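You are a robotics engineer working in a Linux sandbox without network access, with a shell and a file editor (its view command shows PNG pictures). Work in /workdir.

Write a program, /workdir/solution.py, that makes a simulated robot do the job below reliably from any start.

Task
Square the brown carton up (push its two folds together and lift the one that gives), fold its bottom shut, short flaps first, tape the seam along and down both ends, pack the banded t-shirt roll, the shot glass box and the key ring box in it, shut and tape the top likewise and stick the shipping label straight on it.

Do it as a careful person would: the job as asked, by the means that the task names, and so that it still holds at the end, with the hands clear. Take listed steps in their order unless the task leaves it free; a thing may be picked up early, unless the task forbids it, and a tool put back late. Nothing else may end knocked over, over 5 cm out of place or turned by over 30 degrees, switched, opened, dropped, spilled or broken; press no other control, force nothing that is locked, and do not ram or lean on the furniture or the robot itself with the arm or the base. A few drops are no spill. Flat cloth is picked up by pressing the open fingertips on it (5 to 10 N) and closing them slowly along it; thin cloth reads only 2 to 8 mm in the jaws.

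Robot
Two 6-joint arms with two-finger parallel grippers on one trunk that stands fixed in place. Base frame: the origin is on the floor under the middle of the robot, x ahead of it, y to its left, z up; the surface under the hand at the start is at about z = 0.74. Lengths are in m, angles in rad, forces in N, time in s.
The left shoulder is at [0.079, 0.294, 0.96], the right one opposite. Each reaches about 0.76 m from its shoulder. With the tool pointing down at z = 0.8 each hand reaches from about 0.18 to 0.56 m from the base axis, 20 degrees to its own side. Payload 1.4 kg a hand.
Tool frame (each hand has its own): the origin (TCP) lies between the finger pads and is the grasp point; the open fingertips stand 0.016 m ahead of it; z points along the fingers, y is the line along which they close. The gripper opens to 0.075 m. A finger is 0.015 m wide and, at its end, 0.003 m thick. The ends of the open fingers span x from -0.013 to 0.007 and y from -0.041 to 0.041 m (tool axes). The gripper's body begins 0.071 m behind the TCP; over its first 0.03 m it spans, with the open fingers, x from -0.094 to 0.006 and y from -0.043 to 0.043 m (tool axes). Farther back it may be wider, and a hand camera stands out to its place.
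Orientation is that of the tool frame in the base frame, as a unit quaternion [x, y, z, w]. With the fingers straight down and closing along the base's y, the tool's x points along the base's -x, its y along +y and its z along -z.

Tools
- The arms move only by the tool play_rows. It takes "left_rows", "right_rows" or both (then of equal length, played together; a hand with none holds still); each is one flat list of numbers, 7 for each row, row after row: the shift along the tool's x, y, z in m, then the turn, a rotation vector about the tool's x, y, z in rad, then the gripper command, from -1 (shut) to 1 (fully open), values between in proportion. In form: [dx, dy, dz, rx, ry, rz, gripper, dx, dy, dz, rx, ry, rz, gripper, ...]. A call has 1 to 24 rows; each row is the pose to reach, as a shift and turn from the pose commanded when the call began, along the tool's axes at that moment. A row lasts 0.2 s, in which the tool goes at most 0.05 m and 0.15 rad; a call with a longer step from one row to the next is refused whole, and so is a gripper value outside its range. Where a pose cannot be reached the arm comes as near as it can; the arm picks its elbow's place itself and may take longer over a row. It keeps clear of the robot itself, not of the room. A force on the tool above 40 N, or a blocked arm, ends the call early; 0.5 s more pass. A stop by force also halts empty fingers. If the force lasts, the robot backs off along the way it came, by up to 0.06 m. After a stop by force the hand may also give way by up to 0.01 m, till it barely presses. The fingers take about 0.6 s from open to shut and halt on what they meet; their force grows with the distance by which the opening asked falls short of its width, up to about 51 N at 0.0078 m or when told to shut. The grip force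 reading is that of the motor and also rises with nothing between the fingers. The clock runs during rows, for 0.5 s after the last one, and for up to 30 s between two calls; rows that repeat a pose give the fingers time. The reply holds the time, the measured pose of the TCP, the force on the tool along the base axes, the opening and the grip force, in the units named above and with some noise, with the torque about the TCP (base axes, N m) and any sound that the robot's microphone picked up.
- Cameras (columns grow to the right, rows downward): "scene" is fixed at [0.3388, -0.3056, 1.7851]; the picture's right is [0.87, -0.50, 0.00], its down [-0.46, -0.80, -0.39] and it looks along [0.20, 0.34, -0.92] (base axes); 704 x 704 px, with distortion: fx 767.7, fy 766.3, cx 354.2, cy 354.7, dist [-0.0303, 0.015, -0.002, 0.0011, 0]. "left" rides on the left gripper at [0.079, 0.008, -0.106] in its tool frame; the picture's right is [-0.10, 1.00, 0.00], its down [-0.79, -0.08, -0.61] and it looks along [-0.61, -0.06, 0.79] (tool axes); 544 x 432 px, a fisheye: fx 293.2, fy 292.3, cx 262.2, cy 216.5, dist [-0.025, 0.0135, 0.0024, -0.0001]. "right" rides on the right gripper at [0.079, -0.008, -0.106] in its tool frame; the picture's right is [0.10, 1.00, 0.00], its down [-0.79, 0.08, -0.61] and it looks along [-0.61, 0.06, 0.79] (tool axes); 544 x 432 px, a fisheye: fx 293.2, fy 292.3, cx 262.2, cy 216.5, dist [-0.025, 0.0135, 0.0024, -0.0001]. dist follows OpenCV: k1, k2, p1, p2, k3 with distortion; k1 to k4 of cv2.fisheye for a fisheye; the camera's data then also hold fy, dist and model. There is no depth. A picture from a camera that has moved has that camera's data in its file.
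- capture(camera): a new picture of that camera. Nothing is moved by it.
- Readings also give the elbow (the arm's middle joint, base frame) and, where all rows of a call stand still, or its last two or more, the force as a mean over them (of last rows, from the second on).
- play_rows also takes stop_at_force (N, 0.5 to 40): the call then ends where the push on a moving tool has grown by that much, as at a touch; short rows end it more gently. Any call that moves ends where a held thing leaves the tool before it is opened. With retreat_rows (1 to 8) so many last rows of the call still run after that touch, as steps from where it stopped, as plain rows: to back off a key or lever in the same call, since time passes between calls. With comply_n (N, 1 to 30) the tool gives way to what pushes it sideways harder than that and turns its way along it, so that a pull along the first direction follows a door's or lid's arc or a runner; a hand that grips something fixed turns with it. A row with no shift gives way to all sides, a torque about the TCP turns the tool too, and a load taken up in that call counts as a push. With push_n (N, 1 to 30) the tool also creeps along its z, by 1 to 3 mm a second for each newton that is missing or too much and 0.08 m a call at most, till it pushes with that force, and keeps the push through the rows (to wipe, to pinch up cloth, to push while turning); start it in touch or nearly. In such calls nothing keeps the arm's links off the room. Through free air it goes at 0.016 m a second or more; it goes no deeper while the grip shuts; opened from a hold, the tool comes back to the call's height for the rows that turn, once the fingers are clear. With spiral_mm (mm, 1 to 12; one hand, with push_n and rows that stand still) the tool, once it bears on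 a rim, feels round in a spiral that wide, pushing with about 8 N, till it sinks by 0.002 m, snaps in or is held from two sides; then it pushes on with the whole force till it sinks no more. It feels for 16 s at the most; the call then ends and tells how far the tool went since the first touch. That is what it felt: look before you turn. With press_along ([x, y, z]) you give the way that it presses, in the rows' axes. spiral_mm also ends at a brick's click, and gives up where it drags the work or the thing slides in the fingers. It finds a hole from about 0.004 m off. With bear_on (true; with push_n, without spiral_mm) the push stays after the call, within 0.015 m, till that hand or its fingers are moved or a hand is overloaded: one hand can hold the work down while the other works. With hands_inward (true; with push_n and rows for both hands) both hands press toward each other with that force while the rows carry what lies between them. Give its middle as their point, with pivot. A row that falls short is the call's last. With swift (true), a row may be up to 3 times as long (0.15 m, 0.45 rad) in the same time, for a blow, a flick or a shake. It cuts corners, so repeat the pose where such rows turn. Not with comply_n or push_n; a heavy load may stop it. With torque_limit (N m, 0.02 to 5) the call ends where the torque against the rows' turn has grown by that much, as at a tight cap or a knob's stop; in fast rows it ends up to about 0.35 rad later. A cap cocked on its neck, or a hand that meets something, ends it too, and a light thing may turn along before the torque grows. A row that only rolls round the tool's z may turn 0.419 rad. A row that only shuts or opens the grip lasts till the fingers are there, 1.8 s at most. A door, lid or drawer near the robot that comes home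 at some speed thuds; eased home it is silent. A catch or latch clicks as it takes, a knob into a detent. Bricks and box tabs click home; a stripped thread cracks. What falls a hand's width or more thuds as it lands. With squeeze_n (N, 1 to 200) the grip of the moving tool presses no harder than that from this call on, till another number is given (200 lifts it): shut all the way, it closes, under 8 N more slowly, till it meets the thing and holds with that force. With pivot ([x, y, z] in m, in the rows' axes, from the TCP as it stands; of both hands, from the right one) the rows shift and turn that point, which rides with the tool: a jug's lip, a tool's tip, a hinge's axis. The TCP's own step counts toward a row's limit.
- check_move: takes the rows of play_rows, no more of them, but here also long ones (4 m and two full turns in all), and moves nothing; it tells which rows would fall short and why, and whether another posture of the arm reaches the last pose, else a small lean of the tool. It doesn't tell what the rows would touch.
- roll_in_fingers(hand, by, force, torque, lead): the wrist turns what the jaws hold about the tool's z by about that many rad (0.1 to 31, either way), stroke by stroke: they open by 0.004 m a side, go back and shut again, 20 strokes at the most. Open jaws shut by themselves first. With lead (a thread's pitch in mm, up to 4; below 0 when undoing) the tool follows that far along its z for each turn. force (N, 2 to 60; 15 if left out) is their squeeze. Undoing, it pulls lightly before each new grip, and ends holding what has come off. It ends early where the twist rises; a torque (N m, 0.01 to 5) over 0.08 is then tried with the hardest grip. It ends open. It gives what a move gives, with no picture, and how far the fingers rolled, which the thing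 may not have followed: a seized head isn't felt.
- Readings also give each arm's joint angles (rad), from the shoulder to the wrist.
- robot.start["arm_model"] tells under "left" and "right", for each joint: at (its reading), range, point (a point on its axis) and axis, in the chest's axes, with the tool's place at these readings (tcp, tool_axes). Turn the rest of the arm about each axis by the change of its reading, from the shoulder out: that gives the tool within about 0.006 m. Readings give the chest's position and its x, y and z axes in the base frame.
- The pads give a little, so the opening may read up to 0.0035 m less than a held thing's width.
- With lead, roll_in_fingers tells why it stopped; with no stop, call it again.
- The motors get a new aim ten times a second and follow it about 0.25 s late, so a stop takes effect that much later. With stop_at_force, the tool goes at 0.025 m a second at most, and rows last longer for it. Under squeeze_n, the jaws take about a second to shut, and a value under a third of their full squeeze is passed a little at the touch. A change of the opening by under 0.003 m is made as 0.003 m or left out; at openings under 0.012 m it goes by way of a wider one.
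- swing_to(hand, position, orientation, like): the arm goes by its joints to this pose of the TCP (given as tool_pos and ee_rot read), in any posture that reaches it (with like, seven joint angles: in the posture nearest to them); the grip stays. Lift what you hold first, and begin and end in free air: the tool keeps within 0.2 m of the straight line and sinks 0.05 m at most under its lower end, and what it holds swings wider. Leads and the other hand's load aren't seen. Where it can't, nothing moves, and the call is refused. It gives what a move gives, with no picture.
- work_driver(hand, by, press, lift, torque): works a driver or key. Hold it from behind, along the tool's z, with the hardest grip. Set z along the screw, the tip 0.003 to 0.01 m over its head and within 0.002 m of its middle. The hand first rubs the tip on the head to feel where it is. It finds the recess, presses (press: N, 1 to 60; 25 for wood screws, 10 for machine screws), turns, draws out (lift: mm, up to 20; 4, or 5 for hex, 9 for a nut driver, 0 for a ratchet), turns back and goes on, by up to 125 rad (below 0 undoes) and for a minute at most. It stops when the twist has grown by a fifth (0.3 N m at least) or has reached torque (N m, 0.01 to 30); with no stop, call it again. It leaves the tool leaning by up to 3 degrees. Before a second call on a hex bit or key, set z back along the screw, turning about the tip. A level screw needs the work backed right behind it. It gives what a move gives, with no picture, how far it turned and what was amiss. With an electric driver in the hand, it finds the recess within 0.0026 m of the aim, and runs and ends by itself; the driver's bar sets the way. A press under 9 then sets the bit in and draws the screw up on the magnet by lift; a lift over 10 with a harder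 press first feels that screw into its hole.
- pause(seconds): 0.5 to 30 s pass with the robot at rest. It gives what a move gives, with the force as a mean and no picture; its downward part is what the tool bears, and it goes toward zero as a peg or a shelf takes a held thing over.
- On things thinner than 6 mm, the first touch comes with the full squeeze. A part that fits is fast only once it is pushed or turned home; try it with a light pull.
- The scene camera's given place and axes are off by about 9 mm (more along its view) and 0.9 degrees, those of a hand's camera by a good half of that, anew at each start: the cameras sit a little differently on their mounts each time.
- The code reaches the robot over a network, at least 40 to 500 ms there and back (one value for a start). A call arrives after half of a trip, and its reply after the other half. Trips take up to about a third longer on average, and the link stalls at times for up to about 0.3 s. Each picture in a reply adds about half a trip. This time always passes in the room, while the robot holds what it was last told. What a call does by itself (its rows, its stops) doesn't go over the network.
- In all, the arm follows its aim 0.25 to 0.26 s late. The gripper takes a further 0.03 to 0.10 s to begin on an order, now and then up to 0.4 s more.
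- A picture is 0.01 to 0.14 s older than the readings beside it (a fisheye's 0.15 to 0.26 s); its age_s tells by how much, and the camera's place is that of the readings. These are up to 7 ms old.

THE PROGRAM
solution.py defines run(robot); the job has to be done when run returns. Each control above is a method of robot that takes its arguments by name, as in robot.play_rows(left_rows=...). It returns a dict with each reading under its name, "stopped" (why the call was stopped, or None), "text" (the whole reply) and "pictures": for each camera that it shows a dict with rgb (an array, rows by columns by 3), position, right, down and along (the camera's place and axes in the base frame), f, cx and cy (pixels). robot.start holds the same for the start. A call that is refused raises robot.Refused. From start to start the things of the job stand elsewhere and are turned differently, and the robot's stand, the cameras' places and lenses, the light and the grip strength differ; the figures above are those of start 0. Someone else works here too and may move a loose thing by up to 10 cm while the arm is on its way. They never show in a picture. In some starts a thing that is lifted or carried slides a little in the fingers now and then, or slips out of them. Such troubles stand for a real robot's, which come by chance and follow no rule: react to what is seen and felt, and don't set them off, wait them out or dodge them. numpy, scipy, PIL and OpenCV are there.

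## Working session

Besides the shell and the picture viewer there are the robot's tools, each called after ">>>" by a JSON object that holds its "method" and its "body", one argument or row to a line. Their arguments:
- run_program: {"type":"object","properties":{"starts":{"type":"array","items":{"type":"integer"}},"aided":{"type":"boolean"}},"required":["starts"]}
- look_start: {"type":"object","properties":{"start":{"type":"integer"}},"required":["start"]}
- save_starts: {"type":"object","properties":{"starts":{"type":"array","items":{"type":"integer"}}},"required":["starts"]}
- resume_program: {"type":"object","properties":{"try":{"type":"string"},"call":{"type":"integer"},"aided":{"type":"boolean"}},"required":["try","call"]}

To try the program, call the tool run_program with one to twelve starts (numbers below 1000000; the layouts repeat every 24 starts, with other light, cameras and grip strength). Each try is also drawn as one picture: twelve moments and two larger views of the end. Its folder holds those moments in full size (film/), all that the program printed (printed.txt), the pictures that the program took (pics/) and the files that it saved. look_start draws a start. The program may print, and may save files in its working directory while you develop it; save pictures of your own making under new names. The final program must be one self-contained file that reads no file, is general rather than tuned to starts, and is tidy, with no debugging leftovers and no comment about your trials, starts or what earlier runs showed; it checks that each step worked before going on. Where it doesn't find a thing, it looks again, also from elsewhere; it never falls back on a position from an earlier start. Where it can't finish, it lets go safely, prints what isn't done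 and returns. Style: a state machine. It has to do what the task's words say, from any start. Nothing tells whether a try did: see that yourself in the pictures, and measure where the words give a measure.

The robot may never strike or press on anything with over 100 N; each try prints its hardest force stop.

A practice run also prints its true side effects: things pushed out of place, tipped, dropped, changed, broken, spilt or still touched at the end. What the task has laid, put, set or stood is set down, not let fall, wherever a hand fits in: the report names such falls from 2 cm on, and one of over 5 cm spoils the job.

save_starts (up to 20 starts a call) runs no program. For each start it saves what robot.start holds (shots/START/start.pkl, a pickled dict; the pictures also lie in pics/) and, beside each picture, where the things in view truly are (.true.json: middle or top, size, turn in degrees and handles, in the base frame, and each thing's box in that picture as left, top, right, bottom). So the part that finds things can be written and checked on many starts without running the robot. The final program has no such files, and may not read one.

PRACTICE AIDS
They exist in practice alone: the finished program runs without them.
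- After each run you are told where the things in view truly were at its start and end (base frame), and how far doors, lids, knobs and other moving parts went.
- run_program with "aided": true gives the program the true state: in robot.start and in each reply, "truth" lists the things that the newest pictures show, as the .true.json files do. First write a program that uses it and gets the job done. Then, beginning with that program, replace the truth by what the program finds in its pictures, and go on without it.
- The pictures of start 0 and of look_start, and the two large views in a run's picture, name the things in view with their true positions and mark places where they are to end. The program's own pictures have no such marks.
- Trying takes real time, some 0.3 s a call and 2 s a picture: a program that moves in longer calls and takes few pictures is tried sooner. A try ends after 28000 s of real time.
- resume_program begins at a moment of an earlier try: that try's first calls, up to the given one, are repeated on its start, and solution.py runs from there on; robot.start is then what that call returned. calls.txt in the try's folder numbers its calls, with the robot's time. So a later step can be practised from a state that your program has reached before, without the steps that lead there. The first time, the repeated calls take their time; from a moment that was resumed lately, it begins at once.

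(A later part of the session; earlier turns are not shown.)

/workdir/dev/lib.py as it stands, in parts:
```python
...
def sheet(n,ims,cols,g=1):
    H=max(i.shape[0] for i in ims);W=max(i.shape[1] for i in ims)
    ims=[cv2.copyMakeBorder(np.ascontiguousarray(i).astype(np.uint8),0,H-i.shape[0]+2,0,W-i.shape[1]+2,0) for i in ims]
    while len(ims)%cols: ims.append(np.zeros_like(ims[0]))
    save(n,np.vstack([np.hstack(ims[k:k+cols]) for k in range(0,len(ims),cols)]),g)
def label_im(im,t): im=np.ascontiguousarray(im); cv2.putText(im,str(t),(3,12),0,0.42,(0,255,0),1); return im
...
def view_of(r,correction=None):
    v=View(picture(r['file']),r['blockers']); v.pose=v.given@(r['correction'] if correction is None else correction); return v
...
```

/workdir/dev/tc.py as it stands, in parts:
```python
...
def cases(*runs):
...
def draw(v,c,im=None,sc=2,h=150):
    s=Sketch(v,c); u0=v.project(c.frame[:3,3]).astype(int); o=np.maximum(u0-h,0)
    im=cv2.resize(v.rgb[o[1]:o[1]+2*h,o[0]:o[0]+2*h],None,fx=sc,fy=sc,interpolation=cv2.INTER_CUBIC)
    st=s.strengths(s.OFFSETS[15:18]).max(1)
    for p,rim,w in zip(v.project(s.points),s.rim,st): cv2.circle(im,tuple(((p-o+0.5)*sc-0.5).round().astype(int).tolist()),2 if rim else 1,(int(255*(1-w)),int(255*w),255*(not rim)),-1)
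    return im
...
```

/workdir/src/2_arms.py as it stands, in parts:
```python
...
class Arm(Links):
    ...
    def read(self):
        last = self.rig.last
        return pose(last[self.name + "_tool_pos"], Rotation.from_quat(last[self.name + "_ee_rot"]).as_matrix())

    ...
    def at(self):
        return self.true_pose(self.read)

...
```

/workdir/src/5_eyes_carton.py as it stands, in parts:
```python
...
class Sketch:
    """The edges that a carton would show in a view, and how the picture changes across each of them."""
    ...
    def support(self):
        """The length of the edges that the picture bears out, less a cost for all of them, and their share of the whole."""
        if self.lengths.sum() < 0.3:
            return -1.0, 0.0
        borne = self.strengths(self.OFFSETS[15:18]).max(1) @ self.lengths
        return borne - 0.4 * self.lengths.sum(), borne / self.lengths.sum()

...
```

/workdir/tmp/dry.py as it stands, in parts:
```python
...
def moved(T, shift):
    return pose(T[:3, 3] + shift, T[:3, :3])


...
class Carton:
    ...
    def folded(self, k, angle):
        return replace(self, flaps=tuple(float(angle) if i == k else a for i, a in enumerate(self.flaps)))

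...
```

```bash
cd /workdir && cat src/2_arms.py
```

```text
# -------------------------------------------------------------------------------------------------------------- arms

UPPER_ARM, FOREARM, FOREARM_BEND, WRIST = 0.264, np.hypot(0.245, 0.06), np.arctan2(0.06, 0.245), 0.074
WRIST_IN_TOOL = np.array([-0.044, 0.0, -0.1663])
FINGERTIP, CAMERA_IN_TOOL = np.array([0.0, 0.0, 0.016]), np.array([0.079, 0.0, -0.106])
DOWN = axes_zx(-UP, -X)
WIDE_OPEN = 0.075
JOINT_LOW = np.array([-2.583, -1.536, 0.035, -1.536, 0.035, -2.059])
JOINT_HIGH = np.array([3.019, 2.059, 3.054, 1.536, 3.107, 2.059])
JOINT_STIFFNESS = np.array([80.0, 80.0, 80.0, 10.0, 10.0, 10.0])
GUARDED_BALLS = np.array([[-0.044, 0, -0.125, 0.071], [-0.044, 0, -0.085, 0.042], [0.085, 0, -0.11, 0.032], [0, 0, 0, 0.035]])
GUARDED_ELBOW = 0.035
STAND = [box(pose(), [-0.3, -0.8, 0.5], [0.16, 0.8, 0.84]), box(pose(), [-0.3, -0.2, 0.5], [0.06, 0.2, 1.5]),
         box(pose(), [0, 0.24, 0.8], [0.098, 0.36, 1.0]), box(pose(), [0, -0.36, 0.8], [0.098, -0.24, 1.0])]
CLUTTER_TOP, TABLE_EDGE = TABLE + 0.075, 0.2
MAP_CORNER, MAP_CELL, MAP_SHAPE = np.array([0.1, -0.75]), 0.005, (160, 300)
NO_BALLS = np.zeros((0, 4))


def tip(place, axes, point=FINGERTIP):
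    """The tool pose that has the given axes and puts a point of the tool, by default the shut fingertips, at a place."""
    return pose(np.asarray(place, float) - axes @ point, axes)


def hand_balls(opening):
    """The gripper as balls (x, y, z, radius) in the tool's frame."""
    w = opening / 2
    finger = np.array([[-0.003, w + 0.002, 0.006, 0.010], [-0.008, w + 0.004, -0.015, 0.014], [-0.028, w + 0.004, -0.018, 0.012],
                       [-0.012, w + 0.007, -0.045, 0.018], [-0.047, w + 0.007, -0.047, 0.018],
                       [-0.018, w + 0.007, -0.078, 0.024], [-0.070, w + 0.007, -0.078, 0.024]])
    body = [[-0.044, 0, -0.088, 0.042], [-0.044, 0, -0.125, 0.055], [0.035, 0, -0.118, 0.018], [0.085, 0, -0.11, 0.03]]
    return np.vstack([finger, finger * [1, -1, 1, 1], body])


class Links:
    """An arm's geometry. The offsets are what its joints truly stand beyond their readings; the shift moves its base."""

    def __init__(self, side, offsets=np.zeros(6), shift=ORIGIN):
        self.side, self.offsets, self.base = side, offsets, np.array([0.06, 0.3 * side, 0.96]) + shift

    def forward(self, q):
        """The tool's poses and the places of shoulder, elbow, knuckle and wrist, for rows of joint readings."""
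        s, q = self.side, q + self.offsets
        azimuth, pitch = -s * q[..., 0:1], q[..., 1:4].sum(-1, keepdims=True) - np.pi / 2
        yaw, roll = s * (q[..., 4:5] - np.pi / 2), -s * q[..., 5:6]
        out = np.concatenate([np.cos(azimuth), np.sin(azimuth), 0 * azimuth], -1)

        def leaning(angle):
            return np.sin(angle) * out + np.cos(angle) * UP

        shoulder = self.base + 0.02 * out
        elbow = shoulder + UPPER_ARM * leaning(q[..., 1:2])
        knuckle = elbow + FOREARM * leaning(q[..., 1:2] + q[..., 2:3] - FOREARM_BEND)
        wrist = knuckle + WRIST * leaning(pitch + np.pi / 2)
        z = np.cos(yaw) * leaning(pitch + np.pi / 2) + np.sin(yaw) * np.cross(UP, out)
        x = -np.cos(roll) * leaning(pitch) - np.sin(roll) * np.cross(z, leaning(pitch))
        T = np.zeros(q.shape[:-1] + (4, 4))
        T[..., :3, :3] = np.stack([x, np.cross(z, x), z], -1)
        T[..., :3, 3] = wrist - T[..., :3, :3] @ WRIST_IN_TOOL
        T[..., 3, 3] = 1
        return T, (shoulder, elbow, knuckle, wrist)

    def solve(self, T):
        """The joint readings for tool poses, and the room left to the nearest limit (rad; below 0 when out of reach)."""
        s, T = self.side, np.asarray(T)
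        x, z = T[..., :3, 0], T[..., :3, 2]
        wrist = T[..., :3, 3] + T[..., :3, :3] @ WRIST_IN_TOOL - self.base
        azimuth = np.arctan2(wrist[..., 1], wrist[..., 0])
        out = np.stack([np.cos(azimuth), np.sin(azimuth), 0 * azimuth], -1)
        yaw = np.arcsin(np.clip((z * np.cross(UP, out)).sum(-1), -1, 1))
        pitch = (np.arctan2(-z[..., 2], (z * out).sum(-1)) + 1.6) % (2 * np.pi) - 1.6
        under = -np.sin(pitch)[..., None] * out - np.cos(pitch)[..., None] * UP
        r, h = (wrist * out).sum(-1) - 0.02 - WRIST * np.cos(pitch), wrist[..., 2] + WRIST * np.sin(pitch)
        far = np.hypot(r, h)
        bend = np.arccos(np.clip((far ** 2 - UPPER_ARM ** 2 - FOREARM ** 2) / (2 * UPPER_ARM * FOREARM), -1, 1))
        lift = np.arctan2(r, h) - np.arctan2(FOREARM * np.sin(bend), UPPER_ARM + FOREARM * np.cos(bend))
        elbow = bend + FOREARM_BEND
        roll = np.arctan2((np.cross(under, x) * z).sum(-1), (under * x).sum(-1))
        q = np.stack([-s * azimuth, lift, elbow, pitch - lift - elbow + np.pi / 2, np.pi / 2 + s * yaw, -s * roll], -1) - self.offsets
        return q, np.minimum(np.minimum(q - JOINT_LOW, JOINT_HIGH - q).min(-1), 12 * (UPPER_ARM + FOREARM - far))

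    def true_pose(self, read):
        """Where the tool is when the robot reads it at a pose."""
        return self.forward(Links(self.side).solve(read)[0])[0]

    def balls(self, q, tool):
        """The centres and radii of the balls that stand for the arm: six up to the knuckle, knuckle, wrist, then the tool's."""
        T, (shoulder, elbow, knuckle, wrist) = self.forward(q)
        links = [(shoulder + elbow) / 2] + [elbow + t * (knuckle - elbow) for t in (0, 0.2, 0.4, 0.6, 0.8, 1)] + [wrist]
        held = tool[:, :3] @ np.swapaxes(T[..., :3, :3], -1, -2) + T[..., None, :3, 3]
        return np.concatenate([np.stack(links, -2), held], -2), np.array([0.05, 0.05, 0.04, 0.04, 0.04, 0.04, 0.06, 0.06, *tool[:, 3]])

    def reach(self, T):
        """The least room to the joints' limits (rad), to the robot's stand and from the camera to the table (0.1 for each cm)."""
        q, room = self.solve(T)
        centres = Links(self.side).balls(q, GUARDED_BALLS)[0][..., 6:, :]
        radii = np.array([0.04, 0.04, *GUARDED_BALLS[:, 3]])
        clear = [(box_distance(centres, b) - radii).min(-1) for b in STAND] + [centres[..., 4, 2] - radii[4] - TABLE]
        return np.minimum(room, 10 * np.min(clear, axis=0))

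    def bearing(self, place):
        return float(np.degrees(np.arctan2(place[1] - self.base[1], place[0] - self.base[0])))


@dataclass
class Room:
    """What an arm has to keep clear of: boxes, a map of the distances to the clutter on the table, and the other arm."""
    boxes: list
    clutter: np.ndarray
    other_arm: tuple = None

    def distances(self, points):
        """The distances of points from the clutter and from each box."""
        cell = np.clip(np.round((points[..., :2] - MAP_CORNER) / MAP_CELL).astype(int), 0, np.array(MAP_SHAPE) - 1)
        clutter = np.hypot(self.clutter[cell[..., 0], cell[..., 1]], np.maximum(points[..., 2] - CLUTTER_TOP, 0))
        return np.stack([clutter] + [box_distance(points, b) for b in self.boxes], -1)

    def clearances(self, arm, q, tool):
        """The least distances of an arm from the table (first), the stand, the things and the other arm."""
        centres, radii = arm.balls(q, tool)
        lower, sizes = centres[..., 4:, :], radii[4:]
        least = [(lower[..., 2] - sizes).min(-1) - TABLE] + [(box_distance(lower[..., 2:, :], b) - sizes[2:]).min(-1) for b in STAND]
        least += list(np.moveaxis((self.distances(lower) - sizes[:, None]).min(-2), -1, 0))
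        if self.other_arm is not None:
            others, other_radii = self.other_arm
            square = (centres ** 2).sum(-1)[..., None] + (others ** 2).sum(-1) - 2 * centres @ others.T
            least.append((np.sqrt(np.maximum(square, 0)) - radii[:, None] - other_radii).min((-1, -2)))
        return np.stack(least, -1)


def ease(arm, poses, room, tool):
    """The room that an arm has at the worst of its poses: to its limits (rad), or to the things (0.1 at a touch, 0.15 for each cm)."""
    clear = room.clearances(arm, arm.solve(poses)[0], tool)[..., 1 + len(STAND):].min((-1, -2))
    return np.minimum(arm.reach(poses).min(-1), 0.1 + 15 * clear)


def choose(arm, poses_for, options, room, tool, cost=lambda *option: 0.0):
    """The option whose poses are easiest, less its cost."""
    options = list(options)
    poses = np.array([poses_for(*option) for option in options])
    in_reach = arm.reach(poses).min(-1)
    score = np.minimum(ease(arm, poses, room, tool), 0.35) + 5 * np.minimum(in_reach - 0.05, 0)
    best = int(np.argmax(score - [cost(*option) for option in options]))
    if in_reach[best] < 0:
        raise Trouble(f"the {arm.name} hand cannot reach")
    return options[best]


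def find_way(arm, start, goal, tool, room, margin):
    """Rows of joint angles that lead from start to goal round the obstacles, and how far they cut into the margin."""
    ends = arm.solve([start, goal])[0]
    tight = np.minimum(room.clearances(arm, ends, tool), margin)
    end_balls = arm.balls(ends, tool)[0]
    t = np.linspace(0, 1, 12, endpoint=False)[:, None]

    def lay(vias):
        knots = [np.broadcast_to(ends[0], vias[:, 0].shape), *np.swapaxes(vias, 0, 1), np.broadcast_to(ends[1], vias[:, 0].shape)]
        return np.concatenate([a[:, None] + t * (b - a)[:, None] for a, b in zip(knots, knots[1:])] + [knots[-1][:, None]], 1)

    def judge(vias):
        q = lay(vias)
        centres = arm.balls(q, tool)[0]
        away = [np.linalg.norm(centres - balls, axis=-1).max(-1)[..., None] for balls in end_balls]
        wanted = np.minimum(margin, np.minimum(*[clear + 0.12 * d for clear, d in zip(tight, away)]))
        cut = np.maximum(wanted - room.clearances(arm, q, tool), 0).max(-1)
        outward = np.stack([np.cos(q[..., 0]), -arm.side * np.sin(q[..., 0])], -1)
        cut = np.maximum(cut, 0.07 - ((centres[..., 7, :2] - arm.base[:2]) * outward).sum(-1))
        steps = np.linalg.norm(np.diff(centres, axis=1), axis=-1).max(-1)
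        carried_high = 3 * (arm.load.weight > 0) * centres[..., -1, 2].max(1)
        return steps.sum(1) + 2 * (steps ** 2).sum(1) + carried_high + 60 * cut.max(1) + 10 * cut.sum(1), cut.max(1)

    def limited(vias):
        return np.clip(vias, np.maximum(JOINT_LOW + 0.06, [-9, -9, 0.55, -9, -9, -9]), JOINT_HIGH - 0.06)

    seeds = [[ends[0] + k / 4 * (ends[1] - ends[0]) for k in (1, 2, 3)]]
    for back, height in ((0.0, 0.05), (0.0, 0.12), (0.05, 0.03), (0.06, 0.1)):
        first, last = arm.solve([raised(backed(T, back), height) for T in (start, goal)])[0]
        seeds += [limited(np.array([first, (first + last) / 2 - [0, lift, 0, -lift, 0, 0], last])) for lift in (0, 0.3)]
    seeds, dice, found = np.array(seeds), np.random.default_rng(0), []
    costs, cuts = judge(seeds)
    for i in np.argsort(costs)[:3]:
        best, cost, cut = seeds[i], costs[i], cuts[i]
        for rounds in range(35):
            if cut < 0.002 and (i == 0 or rounds > 10):
                break
            noise = dice.choice([0.03, 0.08, 0.2, 0.5], (32, 1, 1)) * (dice.normal(size=(32, 1, 6)) + dice.normal(size=(32, 3, 6)))
            tries = limited(best + noise * (dice.random((32, 3, 1)) < 0.6))
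            new_costs, new_cuts = judge(tries)
            k = int(np.argmin(new_costs))
            if new_costs[k] < cost:
                best, cost, cut = tries[k], new_costs[k], new_cuts[k]
        found.append((cut, best))
        if cut < 0.3 * margin:
            break
    cut, best = min(found, key=lambda way: way[0])
    return lay(best[None])[0], cut


def thinned(poses, step=0.04, turn=7.5):
    """The same way in as few rows as the limits of a row allow."""
    fine = [poses[0]]
    for A, B in zip(poses, poses[1:]):
        d, a = apart(A, B)
        n = int(5 * max(d / step, a / turn)) + 1
        fine += [blend(A, B, (i + 1) / n) for i in range(n)]
    rows = [fine[0]]
    for T, following in zip(fine[1:], fine[2:]):
        if not near(rows[-1], following, step, turn):
            rows.append(T)
    return rows[1:] + [fine[-1]]


Load = namedtuple("Load", "balls weight middle point", defaults=(NO_BALLS, 0.0, FINGERTIP, FINGERTIP))
Load.__doc__ = "What a hand holds, in the tool's frame: its shape, weight, centre of mass and the point that does the pushing."


class Arm(Links):
    """An arm that is moved by true tool poses in the base frame, with its give under loads and pushes allowed for."""

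    def __init__(self, rig, name, side):
        super().__init__(side)
        self.rig, self.name, self.other, self.load, self.held = rig, name, None, Load(), None
        self.jaws, self.sent, self.goal, self.push = self.opening, self.read, self.at, ORIGIN

    def take_aim(self):
        """Gives the arm its aim as a pose rather than a step, since a stopped call leaves it unknown."""
        try:
            self.rig.last = self.rig.robot.swing_to(hand=self.name, position=self.sent[:3, 3].tolist(), like=list(self.rig.last[self.name + "_joint angles"]),
                                                    orientation=Rotation.from_matrix(self.sent[:3, :3]).as_quat().tolist())
        except self.rig.robot.Refused:
            self.sent, self.goal, self.push = self.read, self.at, ORIGIN

    def adopt(self, links):
        self.offsets, self.base = links.offsets, links.base
        self.goal = self.true_pose(self.sent)

    @property
    def read(self):
        last = self.rig.last
        return pose(last[self.name + "_tool_pos"], Rotation.from_quat(last[self.name + "_ee_rot"]).as_matrix())

    @property
    def at(self):
        return self.true_pose(self.read)

    @property
    def opening(self):
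        return self.rig.last[self.name + "_finger_gap"]

    @property
    def tool(self):
        return np.vstack([hand_balls(max(self.opening, self.jaws)), self.load.balls])

    def shape(self, T=None):
        return self.balls(self.solve(self.at if T is None else T)[0], self.tool)

    def aim(self, T, push):
        """The pose to ask for so that the tool is at T while it bears its load and exerts the push."""
        q, load = self.solve(T)[0], self.load
        nearby = self.forward(q + np.vstack([np.zeros(6), 1e-5 * np.eye(6)]))[0]
        work = (nearby @ [*load.middle, 1])[:, 2] * load.weight + (nearby @ [*load.point, 1])[:, :3] @ push
        return Links(self.side).forward(q + (work[1:] - work[0]) / 1e-5 / JOINT_STIFFNESS)[0]

    def move(self, way, push=None, **options):
        self.rig.go({self: way}, push=None if push is None else {self: push}, **options)

    def grip(self, width, squeeze=200):
        """Sets the jaws and returns the opening that they come to. A springy thing may halt the call; it is then repeated."""
        goal, self.jaws = self.goal, width
        try:
            self.move(goal, hold=4, squeeze_n=squeeze)
        except Trouble:
            self.move(goal, hold=3, squeeze_n=squeeze)
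        return self.opening

    def settle(self, goal, rounds=1):
        """Takes out what friction and load have left between the tool and a place."""
        for _ in range(rounds):
            miss = goal[:3, 3] - self.at[:3, 3]
            if np.linalg.norm(miss) > 0.0015:
                self.move(moved(self.goal, np.clip(miss, -0.015, 0.015)), step=0.006)

    def travel(self, goal, room, width=None, margin=0.02):
        """Goes to a pose through free air and sets the jaws on the way."""
        if self.reach(goal) < -0.02:
            raise Trouble(f"the {self.name} hand cannot reach")
        if width is not None:
            self.jaws = width
        centres, radii = self.other.shape()
        radii[1:4] += GUARDED_ELBOW
        q, cut = find_way(self, self.goal, goal, self.tool, replace(room, other_arm=(centres, radii)), margin)
        if cut > 0.8 * margin:
            raise Trouble(f"the {self.name} arm finds no free way")
        self.push = ORIGIN
        self.rig.play({self: thinned([self.goal, *self.forward(q[1:-1])[0], goal]) + [goal]})


class Rig:
    """The link to the robot, which plays the moves of one arm or of both."""

    def __init__(self, robot):
        self.robot, self.last, self.sounds = robot, robot.start, []
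        self.arms = left, right = Arm(self, "left", 1.0), Arm(self, "right", -1.0)
        left.other, right.other = right, left

    def play(self, paths, pushes=None, **options):
        """Plays equally long lists of poses, one for each arm that moves."""
        count = len(next(iter(paths.values())))
        pushes = pushes or {arm: [arm.push] * count for arm in paths}
        table, before = [], {arm: arm.sent for arm in paths}
        for k in range(count):
            aims = {arm: arm.aim(paths[arm][k], pushes[arm][k]) for arm in paths}
            n = int(max(max(d / 0.049, a / 8.45) for d, a in (apart(before[arm], aims[arm]) for arm in paths))) + 1
            table += [{arm: blend(before[arm], aims[arm], (i + 1) / n) for arm in paths} for i in range(n)]
            before = aims
        for part in np.array_split(np.arange(len(table)), -(-len(table) // 24)):
            rows = {}
            for arm in paths:
                grip = np.clip(2 * arm.jaws / WIDE_OPEN - 1, -1, 1)
                steps = [inv(arm.sent) @ table[k][arm] for k in part]
                rows[arm.name + "_rows"] = [round(float(v), 6) for D in steps
                                            for v in (*D[:3, 3], *Rotation.from_matrix(D[:3, :3]).as_rotvec(), grip)]
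            try:
                self.last = self.robot.play_rows(**rows, **options)
            except self.robot.Refused as refusal:
                raise Trouble(f"a move was refused: {refusal}") from None
            self.sounds += re.findall(r"\w+", " ".join(re.findall(r"heard: (.*)", self.last["text"])))
            for arm in paths:
                arm.sent, arm.goal, arm.push = table[part[-1]][arm], paths[arm][-1], pushes[arm][-1]
            if trouble := self.last["stopped"] or ("out of reach" in self.last["text"] and "a pose was out of reach"):
                for arm in paths:
                    arm.sent, arm.goal, arm.push = arm.aim(arm.at, ORIGIN), arm.at, ORIGIN
                for arm in self.arms:
                    arm.take_aim()
                raise Trouble(trouble)

    def go(self, ways, step=0.04, turn=8.0, hold=0, push=None, **options):
        """Moves arms together through their poses, by at most `step` and `turn` a row, and adds `hold` rows at rest.

        `push` gives for an arm the force to exert at each of its poses, or one force for all; it stays until changed."""
        push = push or {}
        ways = {arm: np.reshape(ways.get(arm, arm.goal), (-1, 4, 4)) for arm in self.arms if arm in ways or arm in push}
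        legs = max(len(way) for way in ways.values())
        ways = {arm: [arm.goal, *way, *[way[-1]] * (legs - len(way))] for arm, way in ways.items()}
        forces = {arm: [arm.push, *np.broadcast_to(push.get(arm, arm.push), (legs, 3))] for arm in ways}
        paths, pushes = {arm: [] for arm in ways}, {arm: [] for arm in ways}
        for k in range(legs):
            gaps = [apart(way[k], way[k + 1]) for way in ways.values()]
            change = max(np.linalg.norm(f[k + 1] - f[k]) for f in forces.values())
            n = max(1, int(np.ceil(max(change / 3, *(max(d / step, a / turn) for d, a in gaps)) - 1e-6)))
            shares = [(i + 1) / n for i in range(n)] + [1.0] * (hold if k == legs - 1 else 0)
            for arm, way in ways.items():
                paths[arm] += [blend(way[k], way[k + 1], t) for t in shares]
                pushes[arm] += [forces[arm][k] + t * (forces[arm][k + 1] - forces[arm][k]) for t in shares]
        self.play(paths, pushes, **options)

    def picture(self, camera):
        return self.robot.capture(camera=camera)["pictures"][camera]
```

```bash
cd /workdir && cat dev/harness.py dev/build dev/lib.py dev/tc.py tmp/t4.py dev/ed.py; cat dev/pic; cat dev/dryall
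```

```text
# =============================== DEV HARNESS ===============================
import json, time, pickle, base64, os, sys, traceback
np.set_printoptions(precision=3, suppress=True, linewidth=220)
RESUME, DRY, STOP_AT, USE_TRUTH, CHECKS = None, False, None, {"carton", "gun", "label"}, True
_log = None
def note(*a):
    global _log
    if DRY: return print("   ", *a)
    _log = _log or open("log.txt", "a")
    print(*[round(x, 4) if isinstance(x, float) else x for x in a], file=_log, flush=True)
class Counted:
    def __init__(self, robot, n=0):
        self._r = robot; self.n = n; self.start = robot.start; self.Refused = robot.Refused; self.truth = {}; self.truth_list = []
    def __getattr__(self, k):
        f = getattr(self._r, k)
        def call(**kw):
            self.n += 1
            out = f(**kw)
            if k == "capture":
                self.truth_list = out.get("truth") or []
                self.truth = {t["name"].replace("brown carton ", ""): t for t in self.truth_list}
            elif not DRY:
                for l in out["text"].split("\n"):
                    if l and not l.startswith(("time", "left_", "right_", "chest", "left joints", "right joints", "stops so far")): note("   >> #%d" % self.n, l[:130])
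                with open("moves.txt", "a") as m:
                    for h in ("left", "right"):
                        if h + "_rows" in kw:
                            A = getattr(JOB, h); T = A.true_pose(pose(out[h + "_tool_pos"], Rotation.from_quat(out[h + "_ee_rot"]).as_matrix()))
                            print("#%d" % self.n, JOB.state, where().split(":")[0], h[0], len(kw[h + "_rows"]) // 7, "at", (1000 * T[:3, 3]).round().astype(int), "F", np.round(out[h + "_force"]).astype(int), "q", np.round(out[h + "_joint angles"], 2), "gap", out[h + "_finger_gap"], file=m)
            return out
        return call
TRUE_NAME = {"t-shirt roll": "banded t-shirt roll", "shot glass box": "shot glass box", "key ring box": "key ring box", GUN: "red tape gun", LABEL: "shipping label"}
WALLS = ("left", "back", "right", "front")
def true_carton(T, guess=None):
    w = [T[n]["now"] for n in ("left wall", "right wall") if n in T] + [180 - T[n]["now"] for n in ("back wall",) if n in T]
    if not w and guess is None: return None
    def fit(shear):
        c = Carton(np.eye(4), shear); a, b = [], []
        for k, n in enumerate(WALLS):
            p = c.hinge(k)[:3, 3]
            for name, q, key in ((n + " top flap", p, "pivot"), (n + " bottom flap", p * [1, 1, -1], "pivot"), ("brown carton" if k == 3 else n + " wall", p * [1, 1, 0], "centre")):
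                if name in T: a.append(q); b.append(T[name][key])
        a, b = np.array(a), np.array(b)
        if len(a) < 3 or np.linalg.svd(a - a.mean(0))[1][1] < 0.02: return None
        R = Rotation.align_vectors(b - b.mean(0), a - a.mean(0))[0].as_matrix()
        return pose(b.mean(0) - R @ a.mean(0), R)
    if not w and not guess.standing: return None
    shear = w[0] - 90 if w else 0.0
    K = fit(shear)
    if K is None: return None
    c = Carton(K, shear, *[tuple(T.get("%s %s flap" % (n, e), {}).get("now", np.nan) for n in WALLS) for e in ("top", "bottom")])
    if guess is None: return c.reversed()
    half = lambda c: Carton(c.frame @ pose(axes=rot(UP, 180)), c.shear, c.flaps[2:] + c.flaps[:2], c.under[2:] + c.under[:2])
    c = min((c, half(c), c.reversed(), half(c.reversed())), key=lambda c: apart(c.frame, guess.frame)[1])
    fill = lambda a, b: tuple(float(y if np.isnan(x) else x) for x, y in zip(a, b))
    return replace(c, flaps=fill(c.flaps, guess.flaps), under=fill(c.under, guess.under))
def tidy_carton(c):
    if c is None: return None
    F = c.frame
    if c.standing: return c.at(level(*F[:3, 3], yaw_of(F)))
    return lying(*F[:2, 3], yaw_of(F), c.shear)
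def true_thing(T, name, was=None):
    t = T.get(TRUE_NAME[name])
    if t is None: return None
    if name == GUN: return level(*t["handles"][0][:2], GUN_HEIGHT, t["yaw"])
    if name == LABEL: return level(*t["centre"][:2], LABEL_HEIGHT, t["yaw"] + 90)
    yaw = t["yaw"] if was is None else yaw_of(was) + wrapped(t["yaw"] - yaw_of(was), 180)
    return level(*t["centre"][:2], TABLE, yaw)
def true_gun(T, nominal):
    t = T.get("red tape gun")
    if not t: return None
    h, c = np.array(t["handles"][0]), np.array(t["centre"])
    R = Rotation.align_vectors([unit(c - h)], [unit(nominal[:3, :3] @ [0.0935, 0.0175, 0])])[0].as_matrix()
    return pose(h, R @ nominal[:3, :3])
def show_carton(c):
    return "None" if c is None else "c %s yaw %.1f up %.2f shear %.0f flaps %s" % (c.frame[:3, 3], yaw_of(c.frame), c.frame[2, 2], c.shear, np.round(c.flaps))
def show_pose(T): return "None" if T is None else "%s yaw %.1f" % (T[:3, 3], yaw_of(T))
def versus(a, b):
    if isinstance(a, Carton): return "%s shear %.0f flaps %s" % (versus(a.frame, b.frame), a.shear - b.shear, np.round(np.subtract(a.flaps, b.flaps)))
    return "%s %.1f" % ((1000 * (a - b)[:3, 3]).round(1), wrapped(yaw_of(a) - yaw_of(b), 180))
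def plain(x): return ("carton", x.frame, x.shear, x.flaps, x.under) if isinstance(x, Carton) else x
def record(kind, view, *args):
    if DRY: return
    with open("views.pkl", "ab") as f:
        pickle.dump(dict(kind=kind, n=view.n, camera=view.name, state=JOB.state, done=JOB.steps_done, truth=view.truth_list, blockers=view.blockers,
                         correction=inv(view.given) @ view.pose, args=[plain(a) for a in args], at={a.name: a.at for a in JOB.arms}, read={a.name: a.read for a in JOB.arms},
                         opening={a.name: a.opening for a in JOB.arms}, held={a.name: a.held and tuple(a.held) for a in JOB.arms}, places=JOB.places, carton=plain(JOB.carton)), f)
def _tag(view, name):
    r = JOB.rig.robot; view.truth, view.truth_list, view.n, view.name = r.truth, r.truth_list, r.n, name
    record("view", view); return view
_scene, _wrist = Eyes.scene, Eyes.hand
Eyes.scene = lambda self: _tag(_scene(self), "scene")
Eyes.hand = lambda self, arm: _tag(_wrist(self, arm), arm.name)
_still = still_there
def still_there(view, name, place):
    record("still_there", view, name, place)
    spot, likeness = LOOKS[name].fit(view, (*place[:2, 3], yaw_of(place)), 0.4)
    note("  #%d %s still_there" % (view.n, view.name), name, round(likeness, 2), None if spot is None else ((spot - [*place[:2, 3], yaw_of(place)]) * [1000, 1000, 1]).round(1))
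    return DRY or _still(view, name, place)
_real = {n: globals().get(n) for n in ("find_flat", "find_carton", "find_thing", "gun_grip", "label_error")}
def _both(key, name, view, args, true, show):
    record(name, view, *args)
    found, t0 = None, time.process_time()
    if _real[name] and key not in USE_TRUTH: found = _real[name](view, *args)
    head = ["  #%d %s %s" % (view.n, view.name, name), *[a for a in args if isinstance(a, str)]]
    if key in USE_TRUTH:
        if not DRY: note(*head, "true:", show(true))
        return true
    note(*head, show(found), *(["| off", versus(found, true)] if true is not None and found is not None and not DRY else []), "(%.1fs)" % (time.process_time() - t0))
    return found
def find_flat(view, *a): return _both("flat", "find_flat", view, a, tidy_carton(true_carton(view.truth)), show_carton)
def find_carton(view, guess, *a): return _both("carton", "find_carton", view, (guess, *a), tidy_carton(true_carton(view.truth, guess)), show_carton)
def find_thing(view, name, was=None, *a): return _both("thing", "find_thing", view, (name, was, *a), true_thing(view.truth, name, was), show_pose)
def gun_grip(view, tool, grip):
    G = true_gun(view.truth, tool @ inv(grip))
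    return _both("gun", "gun_grip", view, (tool, grip), None if G is None else inv(G) @ tool, lambda g: "None" if g is None else "roller off %s" % (1000 * (apply(tool @ inv(g), ROLLER) - apply(tool @ inv(grip), ROLLER))))
def label_error(view, goal, tool): return _both("label", "label_error", view, (goal, tool), np.eye(4), show_pose)
def check(tag, S=None):
    if DRY or not CHECKS: return
    view = JOB.eyes.scene(); record("check", view, tag, JOB.carton)
    T = view.truth
    if not T: return note("  check", tag, "#%d" % view.n)
    c = true_carton(T, JOB.carton); extra = ""
    if S is not None and c is not None and JOB.left.held:
        G = true_gun(T, JOB.left.at @ inv(JOB.left.held.grip))
        if G is not None: extra = "true roller %s" % np.round(1000 * apply(inv(raised(c.frame, HALF_HIGH)) @ G, ROLLER))
    note("  check", tag, "#%d" % view.n, show_carton(c), extra)
def where():
    f, out = sys._getframe(), []
    while f and f.f_code.co_name != JOB.state: out.append(f.f_code.co_name); f = f.f_back
    return "%s:%s" % (f and f.f_lineno, "<".join(n for n in out[2:] if n not in ("go", "move", "play", "_play_dbg", "_ideal", "dry_check"))[-40:])
_play = Rig.play
def _play_dbg(self, paths, pushes=None, **o):
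    for h, p in paths.items():
        r = h.reach(np.array(p))
        if r.min() < 0.02: note("!!REACH", JOB.state, where(), h.name, round(r.min(), 2), h.solve(p[int(np.argmin(r))])[0], p[int(np.argmin(r))][:3, 3])
    if DRY: dry_check(self, paths)
    return _play(self, paths, pushes, **o)
Rig.play = _play_dbg
class Stop(Exception): pass
def snapshot(job):
    d = {k: plain(v) for k, v in vars(job).items() if k not in ("rig", "eyes", "setbacks", "arms", "left", "right")}
    d["clutter"] = job.clutter.astype(np.float16)
    arms = [dict({k: v for k, v in vars(a).items() if k not in ("rig", "other")}, load=tuple(a.load), held=a.held and tuple(a.held)) for a in job.arms]
    v = job.eyes.last
    cam = v and dict(position=v.given[:3, 3], right=v.given[:3, 0], down=v.given[:3, 1], along=v.given[:3, 2], f=v.focal[0], fy=v.focal[1], cx=v.centre[0], cy=v.centre[1], dist=list(v.lens), shape=v.rgb.shape)
    return dict(n=job.rig.robot.n, job=d, arms=arms, last={k: v for k, v in job.rig.last.items() if k not in ("pictures", "truth", "arm_model")}, cam=cam, numbers=job.eyes.calibration.numbers)
def restore(job, d):
    for k, v in d["job"].items(): setattr(job, k, Carton(*v[1:]) if isinstance(v, tuple) and v and isinstance(v[0], str) and v[0] == "carton" else v)
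    job.clutter = job.clutter.astype(float); job.rig.robot.n = d["n"]; job.eyes.calibration = Calibration(d["numbers"])
    for a, v in zip(job.arms, d["arms"]): vars(a).update(v, load=Load(*v["load"]), held=v["held"] and Held(*v["held"]))
    if d["cam"]: job.eyes.last = job.eyes.calibration.correct(View(dict(d["cam"], rgb=np.zeros(d["cam"]["shape"]))))
_step = Job.step
def _step_dbg(self):
    n = self.rig.robot.n
    if not DRY: pickle.dump(snapshot(self), open("ck_%04d_%s.pkl" % (n, self.state), "wb"))
    if STOP_AT and (self.state, self.steps_done) == STOP_AT or self.state == STOP_AT: raise Stop()
    note("== %s #%d t=%.0f" % (self.state, n, self.rig.last["time"]))
    try: _step(self)
    except Trouble as t:
        note("** TROUBLE", self.state, "#%d" % self.rig.robot.n, str(t)[:200], ["%s:%d" % (f.name, f.lineno) for f in traceback.extract_tb(sys.exc_info()[2])][2:5]); self.troubles = getattr(self, "troubles", 0) + 1
        if self.troubles > MAX_TROUBLES: check("trouble"); raise Stop()
        raise
Job.step = _step_dbg
MAX_TROUBLES = 99
def run(robot):
    global JOB
    counted = Counted(robot)
    if RESUME:
        d = pickle.loads(base64.b64decode(RESUME)); counted.start = d["last"]
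    JOB = Job(counted)
    if RESUME: restore(JOB, d)
    try: JOB.run()
    except Stop: pass
    except Exception: note(traceback.format_exc()); raise
    note("== END", JOB.state, "#%d t=%.0f" % (counted.n, JOB.rig.last["time"]))

def at_state(name):
    global restore
    r = restore
    def restore(job, d): r(job, d); job.state = name
#!/usr/bin/env python3
# build [run:call] [NAME=value ...]   -> dev solution.py
import sys,glob,base64,py_compile
s="".join(open(f).read() for f in sorted(glob.glob('/workdir/src/*.py')))+open('/workdir/dev/harness.py').read()
for a in sys.argv[1:]:
    if '=' in a: s+=a+"\n"
    elif a.endswith('.py'): s+=open(a).read()
    else:
        r,*st,n=a.split(':'); f=glob.glob('/workdir/runs/%03d_start%s/ck_%04d_*.pkl'%(int(r),st[0] if st else '*',int(n)))[0]
        s+='RESUME = %r\n'%base64.b64encode(open(f,'rb').read()).decode(); print('resume',f.split('/')[-2],'call',int(n),f.split('/')[-1])
open('/workdir/solution.py','w').write(s); py_compile.compile('/workdir/solution.py',doraise=True)
import glob,json,pickle,os,sys,time
exec(compile("".join(open(f).read() for f in sorted(glob.glob('/workdir/src/*.py'))),'src','exec'))
np.set_printoptions(precision=3, suppress=True, linewidth=220)
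def picture(p):
    p=p.replace('.png',''); d=json.load(open(p+'.json')); d['rgb']=cv2.imread(p+'.png')[...,::-1]; return d
def save(n,im,g=1): cv2.imwrite(f'/workdir/tmp/{n}.png',(255*(np.clip(im,0,255)[...,::-1]/255.)**g).astype(np.uint8))
def sheet(n,ims,cols,g=1):
    H=max(i.shape[0] for i in ims);W=max(i.shape[1] for i in ims)
    ims=[cv2.copyMakeBorder(np.ascontiguousarray(i).astype(np.uint8),0,H-i.shape[0]+2,0,W-i.shape[1]+2,0) for i in ims]
    while len(ims)%cols: ims.append(np.zeros_like(ims[0]))
    save(n,np.vstack([np.hstack(ims[k:k+cols]) for k in range(0,len(ims),cols)]),g)
def label_im(im,t): im=np.ascontiguousarray(im); cv2.putText(im,str(t),(3,12),0,0.42,(0,255,0),1); return im
def records(d):
    out=[]
    with open(d+'/views.pkl','rb') as f:
        while True:
            try: out.append(pickle.load(f))
            except EOFError: break
    files=sorted([f for f in glob.glob(d+'/pics/*.png') if not os.path.basename(f).startswith('000')],key=lambda f:int(os.path.basename(f).split('_')[0]))
    ns=[r['n'] for r in out if r['kind']=='view']; file=dict(zip(ns[::-1],files[::-1]))
    for r in out:
        r['file']=file.get(r['n']); r['dir']=d; r['args']=[Carton(*a[1:]) if isinstance(a,tuple) and a and isinstance(a[0],str) and a[0]=='carton' else a for a in r['args']]
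        r['T']={t['name'].replace('brown carton ',''):t for t in r['truth']}
    return out
def view_of(r,correction=None):
    v=View(picture(r['file']),r['blockers']); v.pose=v.given@(r['correction'] if correction is None else correction); return v
def rundirs(*ns): return [d for n in ns for d in sorted(glob.glob('/workdir/runs/%03d_*'%n),key=lambda d:int(d.split('start')[-1].split('_')[0]))]
_h=open('/workdir/dev/harness.py').read(); exec(_h[_h.index('TRUE_NAME ='):_h.index('def plain')])
def true_camera(v,T,report=False):
    """correction of the scene camera from things with truth"""
    P,U=[],[]
    for n in (*GOODS,LABEL):
        t=true_thing(T,n)
        if t is None: continue
        sp,l=LOOKS[n].find(v,t[:2,3]-0.04,t[:2,3]+0.04)
        if l>0.75:
            z=np.median(LOOKS[n].points[:,2]); P.append([*t[:2,3],z]); U.append(v.project([sp[0],sp[1],z]))
    P,U=np.array(P),np.array(U); keep=v.pose
    def res(c):
        v.pose=v.given@pose(c[:3]*[0.006,0.006,0.012],Rotation.from_rotvec(0.009*c[3:]).as_matrix())
        return np.concatenate([((v.project(P)-U)/0.6).ravel(),c])
    r=res(least_squares(res,np.zeros(6)).x); C=inv(v.given)@v.pose; v.pose=keep
    if report: print('   true cam',len(P),'px rms %.2f'%(0.6*np.sqrt((r[:-6]**2).mean())),r[-6:])
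    return C
def on_level(v,px,z):
    p=np.array([0.4,0,z])
    for _ in range(8):
        J=np.column_stack([(v.project(p+1e-4*e)-v.project(p))/1e-4 for e in (X,Y)]); p[:2]+=np.linalg.solve(J,px-v.project(p))
    return p

HANDS=("left","right"); SIDE={"left":1.0,"right":-1.0}
# offline test of find_carton on recorded views
import sys
exec(open('/workdir/dev/lib.py').read())
def cases(*runs):
    seen=set()
    for d in rundirs(*runs):
        for r in records(d):
            if r['kind']=='find_carton' and r['file']:
                g=r['args'][0]; t=tidy_carton(true_carton(r['T'],g))
                if t is None: continue
                key=(d,r['camera'],tuple(np.round(t.frame[:3,3],3)),tuple(np.round(t.flaps)),round(t.shear),tuple(np.round(r['at']['right'][:3,3],2)),tuple(np.round(r['at']['left'][:3,3],2)))
                if key in seen: continue
                seen.add(key); yield r,g,t
def draw(v,c,im=None,sc=2,h=150):
    s=Sketch(v,c); u0=v.project(c.frame[:3,3]).astype(int); o=np.maximum(u0-h,0)
    im=cv2.resize(v.rgb[o[1]:o[1]+2*h,o[0]:o[0]+2*h],None,fx=sc,fy=sc,interpolation=cv2.INTER_CUBIC)
    st=s.strengths(s.OFFSETS[15:18]).max(1)
    for p,rim,w in zip(v.project(s.points),s.rim,st): cv2.circle(im,tuple(((p-o+0.5)*sc-0.5).round().astype(int).tolist()),2 if rim else 1,(int(255*(1-w)),int(255*w),255*(not rim)),-1)
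    return im
def name(r): return '%s:%d %s'%(r['dir'][-11:].split('/')[-1].replace('_start',':'),r['n'],r['state'])
exec(open('dev/tc.py').read())
ims=[]
for r,g,t in cases(84):
    if not r['dir'].endswith('12'): continue
    v=view_of(r); t0=time.time(); likely=[g] if g.standing else [lying(*g.frame[:2,3],yaw_of(g.frame),s) for s in (88,76,62,47,32,17,2,-13)]
    m=max((match_carton(v,s,0.04,18) for s in likely),key=lambda m:m[0])
    print(name(r),'%.2f %.2f'%m[:2],versus(m[2],t),np.round(t.flaps),'%.1fs'%(time.time()-t0))
    if r['n'] in (143,167,178,195,232,251,281,331,390,419,438,450): ims.append(label_im(draw(v,m[2],sc=1.3,h=135),r['n']))
sheet('a',ims,4,0.8)
import glob
def sub(a,b,n=1):
    fs=[f for f in sorted(glob.glob('/workdir/src/*.py'))+['/workdir/dev/harness.py'] if a in open(f).read()]
    assert len(fs)==1,(len(fs),a[:80]); s=open(fs[0]).read(); assert n is None or s.count(a)==n,(s.count(a),a[:80]); open(fs[0],'w').write(s.replace(a,b))
def between(a,z,b):
    fs=[f for f in sorted(glob.glob('/workdir/src/*.py')) if a in open(f).read()]
    assert len(fs)==1,(len(fs),a[:80]); s=open(fs[0]).read(); assert s.count(a)==1,a; i=s.index(a); j=s.index(z,i) if z else len(s); open(fs[0],'w').write(s[:i]+b+s[j:])
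#!/usr/bin/env python3
# pic run cols scale call... -> tmp/a.png ; scene pictures are cropped to the work area
import sys
exec(open('/workdir/dev/lib.py').read())
run=sys.argv[1]; d=[x for x in glob.glob('/workdir/runs/%03d_*'%int(run.split(':')[0])) if ':' not in run or x.endswith('start'+run.split(':')[1])][0]
R={r['n']:r for r in records(d) if r['kind']=='view'}; ims=[]; sc=float(sys.argv[3])
for n in sys.argv[4:]:
    r=R[int(n)]; v=view_of(r); im=v.rgb
    if r['camera']=='scene':
        c=r['carton']; u=v.project(c[1][:3,3] if c else [0.42,0.03,0.8]).astype(int); h=int(globals().get('H',150))
        im=im[max(u[1]-h,0):u[1]+h,max(u[0]-h,0):u[0]+h]
    else: im=cv2.resize(im[::-1,::-1],None,fx=0.6,fy=0.6,interpolation=cv2.INTER_AREA)
    ims.append(label_im(cv2.resize(im,None,fx=sc,fy=sc,interpolation=cv2.INTER_CUBIC),n))
sheet('a',ims,int(sys.argv[2]),0.8)
#!/bin/bash
cd /workdir; A=("$@"); H=$(( (${#A[@]}+1)/2 ))
timeout 570 dev/dryrun $X ${A[@]:0:$H} > tmp/o1.txt & sleep 1; timeout 570 dev/dryrun $X ${A[@]:$H} > tmp/o2.txt; wait
cat tmp/o1.txt tmp/o2.txt | grep -v "cpu \|== END None" | cut -c1-150 | awk '{k=$1 $2 $3 $4; if($1=="start"){delete seen} if(!(k in seen))print; seen[k]=1}'
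```

```bash
cd /workdir && python3 tmp/t4.py
```

```text
084:12:120 place_flat 0.16 0.45 [-4.7 -1.7  0. ] 0.1 shear 1 flaps [ 0.  0. -0.  0.] [0. 0. 0. 0.] 0.4s
084:12:135 place_flat 0.17 0.46 [-4.8 -2.3  0. ] -0.1 shear 1 flaps [ 0. -0. -0.  0.] [0. 0. 0. 0.] 0.4s
084:12:143 place_flat 0.13 0.46 [-4.9 -0.7  9.3] -0.6 shear -8 flaps [ 0.  0. -0.  0.] [0. 0. 0. 0.] 0.4s
084:12:167 square_up 0.44 0.67 [-2.8  1.6  0.2] -0.2 shear -1 flaps [ 0. -0.  0.  0.] [0. 0. 0. 0.] 0.4s
084:12:178 stand_up 0.45 0.56 [-5.5  2.7 -1.2] 0.0 shear -0 flaps [-2.  4.  2. -5.] [ 0.  0. -0.  0.] 0.6s
084:12:195 close 0.47 0.57 [-4.4  2.2  0. ] -0.2 shear -0 flaps [-2.  3.  2. -4.] [ 0.  0. -0.  0.] 0.6s
084:12:205 fold_short 0.58 0.63 [-5.8  5.2  0. ] -0.3 shear -1 flaps [-0.  5.  1. -5.] [22. -2. -0.  0.] 0.8s
084:12:214 fold_short 0.64 0.63 [-4.2  4.3 -0. ] -0.3 shear -0 flaps [ 0.  3.  0. -4.] [22. -1. 22.  0.] 0.7s
084:12:223 fold_short 0.77 0.65 [-5.1  5.1  0. ] -0.3 shear -0 flaps [-21.   4.  -0.  -3.] [22. -1. 22.  0.] 0.8s
084:12:231 fold_short 0.71 0.65 [-5.6  4.6  0.1] -0.1 shear 0 flaps [-48.   4.   1.  -4.] [49. -2. 49. -2.] 0.6s
084:12:251 latch 0.59 0.73 [-0.6  3.1 -0.1] 0.1 shear 1 flaps [-1.  0.  6.  0.] [87. 43. 85.  0.] 0.5s
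084:12:263 shut_long 0.45 0.64 [-1.4  1.5  0. ] -0.2 shear -0 flaps [ 4. -1.  5.  1.] [87. 42. 85.  1.] 0.6s
084:12:271 shut_long 0.46 0.63 [-1.6  2.5 -0.1] -0.1 shear 0 flaps [ 5.  1.  5. -0.] [86. 41. 86. 37.] 0.7s
084:12:281 shut_long 0.27 0.62 [-1.8  2.7 -0. ] -0.2 shear -0 flaps [ -0. -11.   0.   1.] [90. 90. 90. 90.] 0.6s
084:12:331 tape 0.37 0.59 [-1.5  1.8  0.1] -0.1 shear 0 flaps [-15. -56. -10. -72.] [90. 90. 90. 90.] 0.5s
084:12:342 turn_over 0.41 0.63 [-2.6  1.6  0.6] -0.2 shear 1 flaps [-1.  0.  1.  1.] [-0.  2.  0.  1.] 0.6s
084:12:345 pack 0.45 0.65 [-2.8  1.5 -0. ] -0.2 shear 1 flaps [-1.  0.  1.  1.] [-0.  2.  0.  1.] 0.7s
084:12:360 pack 0.36 0.60 [-4.8  1.   0.3] -0.3 shear 1 flaps [-2. -0.  3.  2.] [0. 1. 0. 1.] 0.7s
084:12:377 pack 0.40 0.59 [6.  2.6 0. ] -0.6 shear 0 flaps [ 6.  1. -6.  1.] [-0.  1.  0.  1.] 0.6s
084:12:389 close 0.36 0.57 [ 6.1  2.4 -0. ] -0.2 shear 0 flaps [ 6.  0. -6.  1.] [-0.  0.  0.  1.] 0.5s
084:12:401 fold_short 0.54 0.58 [-2.6  2.4  0. ] -0.3 shear 0 flaps [-22.   1.   1.  -0.] [23.  0.  0.  1.] 0.6s
084:12:410 fold_short 0.60 0.58 [-2.7  2.6 -0. ] -0.6 shear -0 flaps [-22.   1.   0.  -1.] [23.  0. 22.  1.] 0.6s
084:12:418 fold_short 0.61 0.59 [-2.8  2.8  0. ] -0.6 shear -0 flaps [-50.   1.   1.  -1.] [50.  0. 50.  1.] 0.6s
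084:12:438 latch 0.54 0.69 [-1.1  3.1 -0.2] 0.3 shear 2 flaps [ 0. -0.  4.  0.] [86. 44. 87.  0.] 0.6s
084:12:450 shut_long 0.51 0.63 [-2.   1.7  0.3] 0.0 shear 0 flaps [ 5. -0.  4.  0.] [86. 43. 87. -0.] 0.6s
084:12:458 shut_long 0.53 0.63 [-2.   1.9 -0.3] -0.1 shear 0 flaps [ 5.  1.  4. -0.] [86. 43. 87. 32.] 0.6s
084:12:468 shut_long 0.25 0.58 [-2.4  1.7  0.1] -0.2 shear 0 flaps [  0. -10.   0.   1.] [90. 90. 90. 90.] 0.6s
084:12:518 tape 0.36 0.54 [-1.9  2.1  0.1] -0.3 shear -0 flaps [ -8. -10. -84. -74.] [90. 90. 90. 90.] 0.6s
084:12:533 label 0.37 0.54 [-2.   2.1  0. ] -0.3 shear -0 flaps [-11. -54. -83. -74.] [90. 90. 90. 90.] 0.5s
```

View /workdir/tmp/a.png

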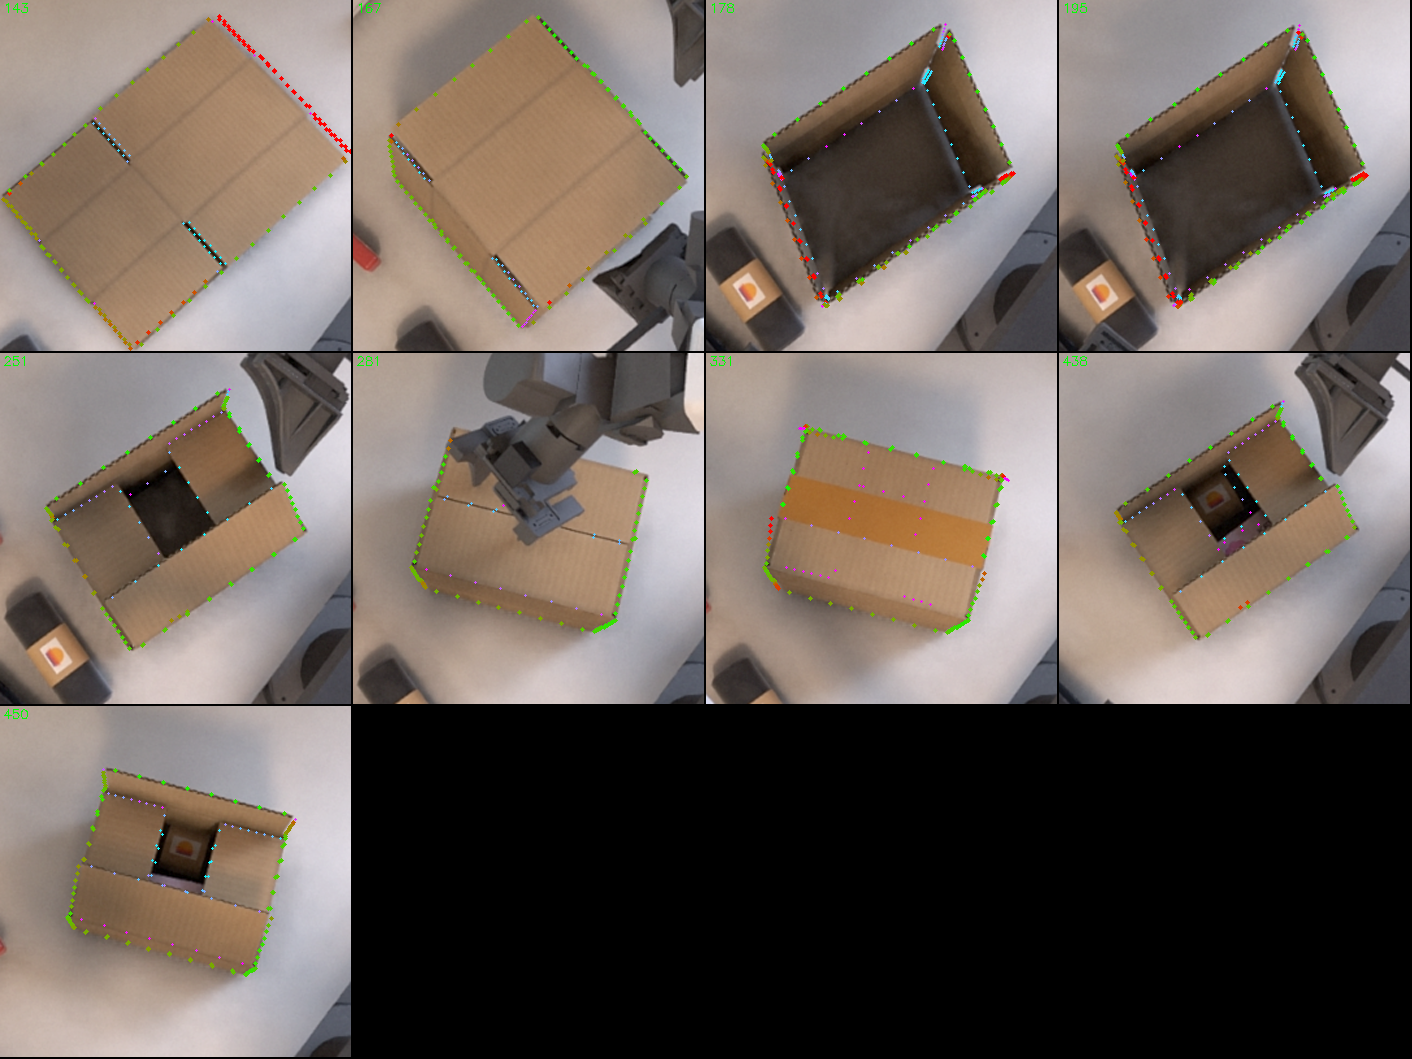

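```bash
cd /workdir && cat > tmp/t5.py <<'E'
exec(open('dev/tc.py').read())
ims=[]
for r,g,t in cases(84):
    if not r['dir'].endswith('12') or r['n'] not in (223,231,377,143): continue
    v=view_of(r); t=t.at(moved(t.frame,[-0.002,0.002,0]))
    ims.append(label_im(draw(v,t,sc=2.4,h=135),r['n']))
    if r['n']==231:
        for a in range(0,70,4): print(a, np.round(Sketch(v,t.folded(0,a)).support(),3))
sheet('a',ims,2,0.8)
E
python3 tmp/t5.py
```

```text
0 [0.456 0.562]
4 [0.3   0.529]
8 [0.291 0.525]
12 [0.298 0.532]
16 [0.29  0.526]
20 [0.291 0.526]
24 [0.292 0.526]
28 [0.31  0.537]
32 [0.32  0.544]
36 [0.319 0.543]
40 [0.318 0.542]
44 [0.316 0.54 ]
48 [0.438 0.599]
52 [0.44  0.599]
56 [0.33  0.549]
60 [0.318 0.545]
64 [0.324 0.549]
68 [0.322 0.548]
```

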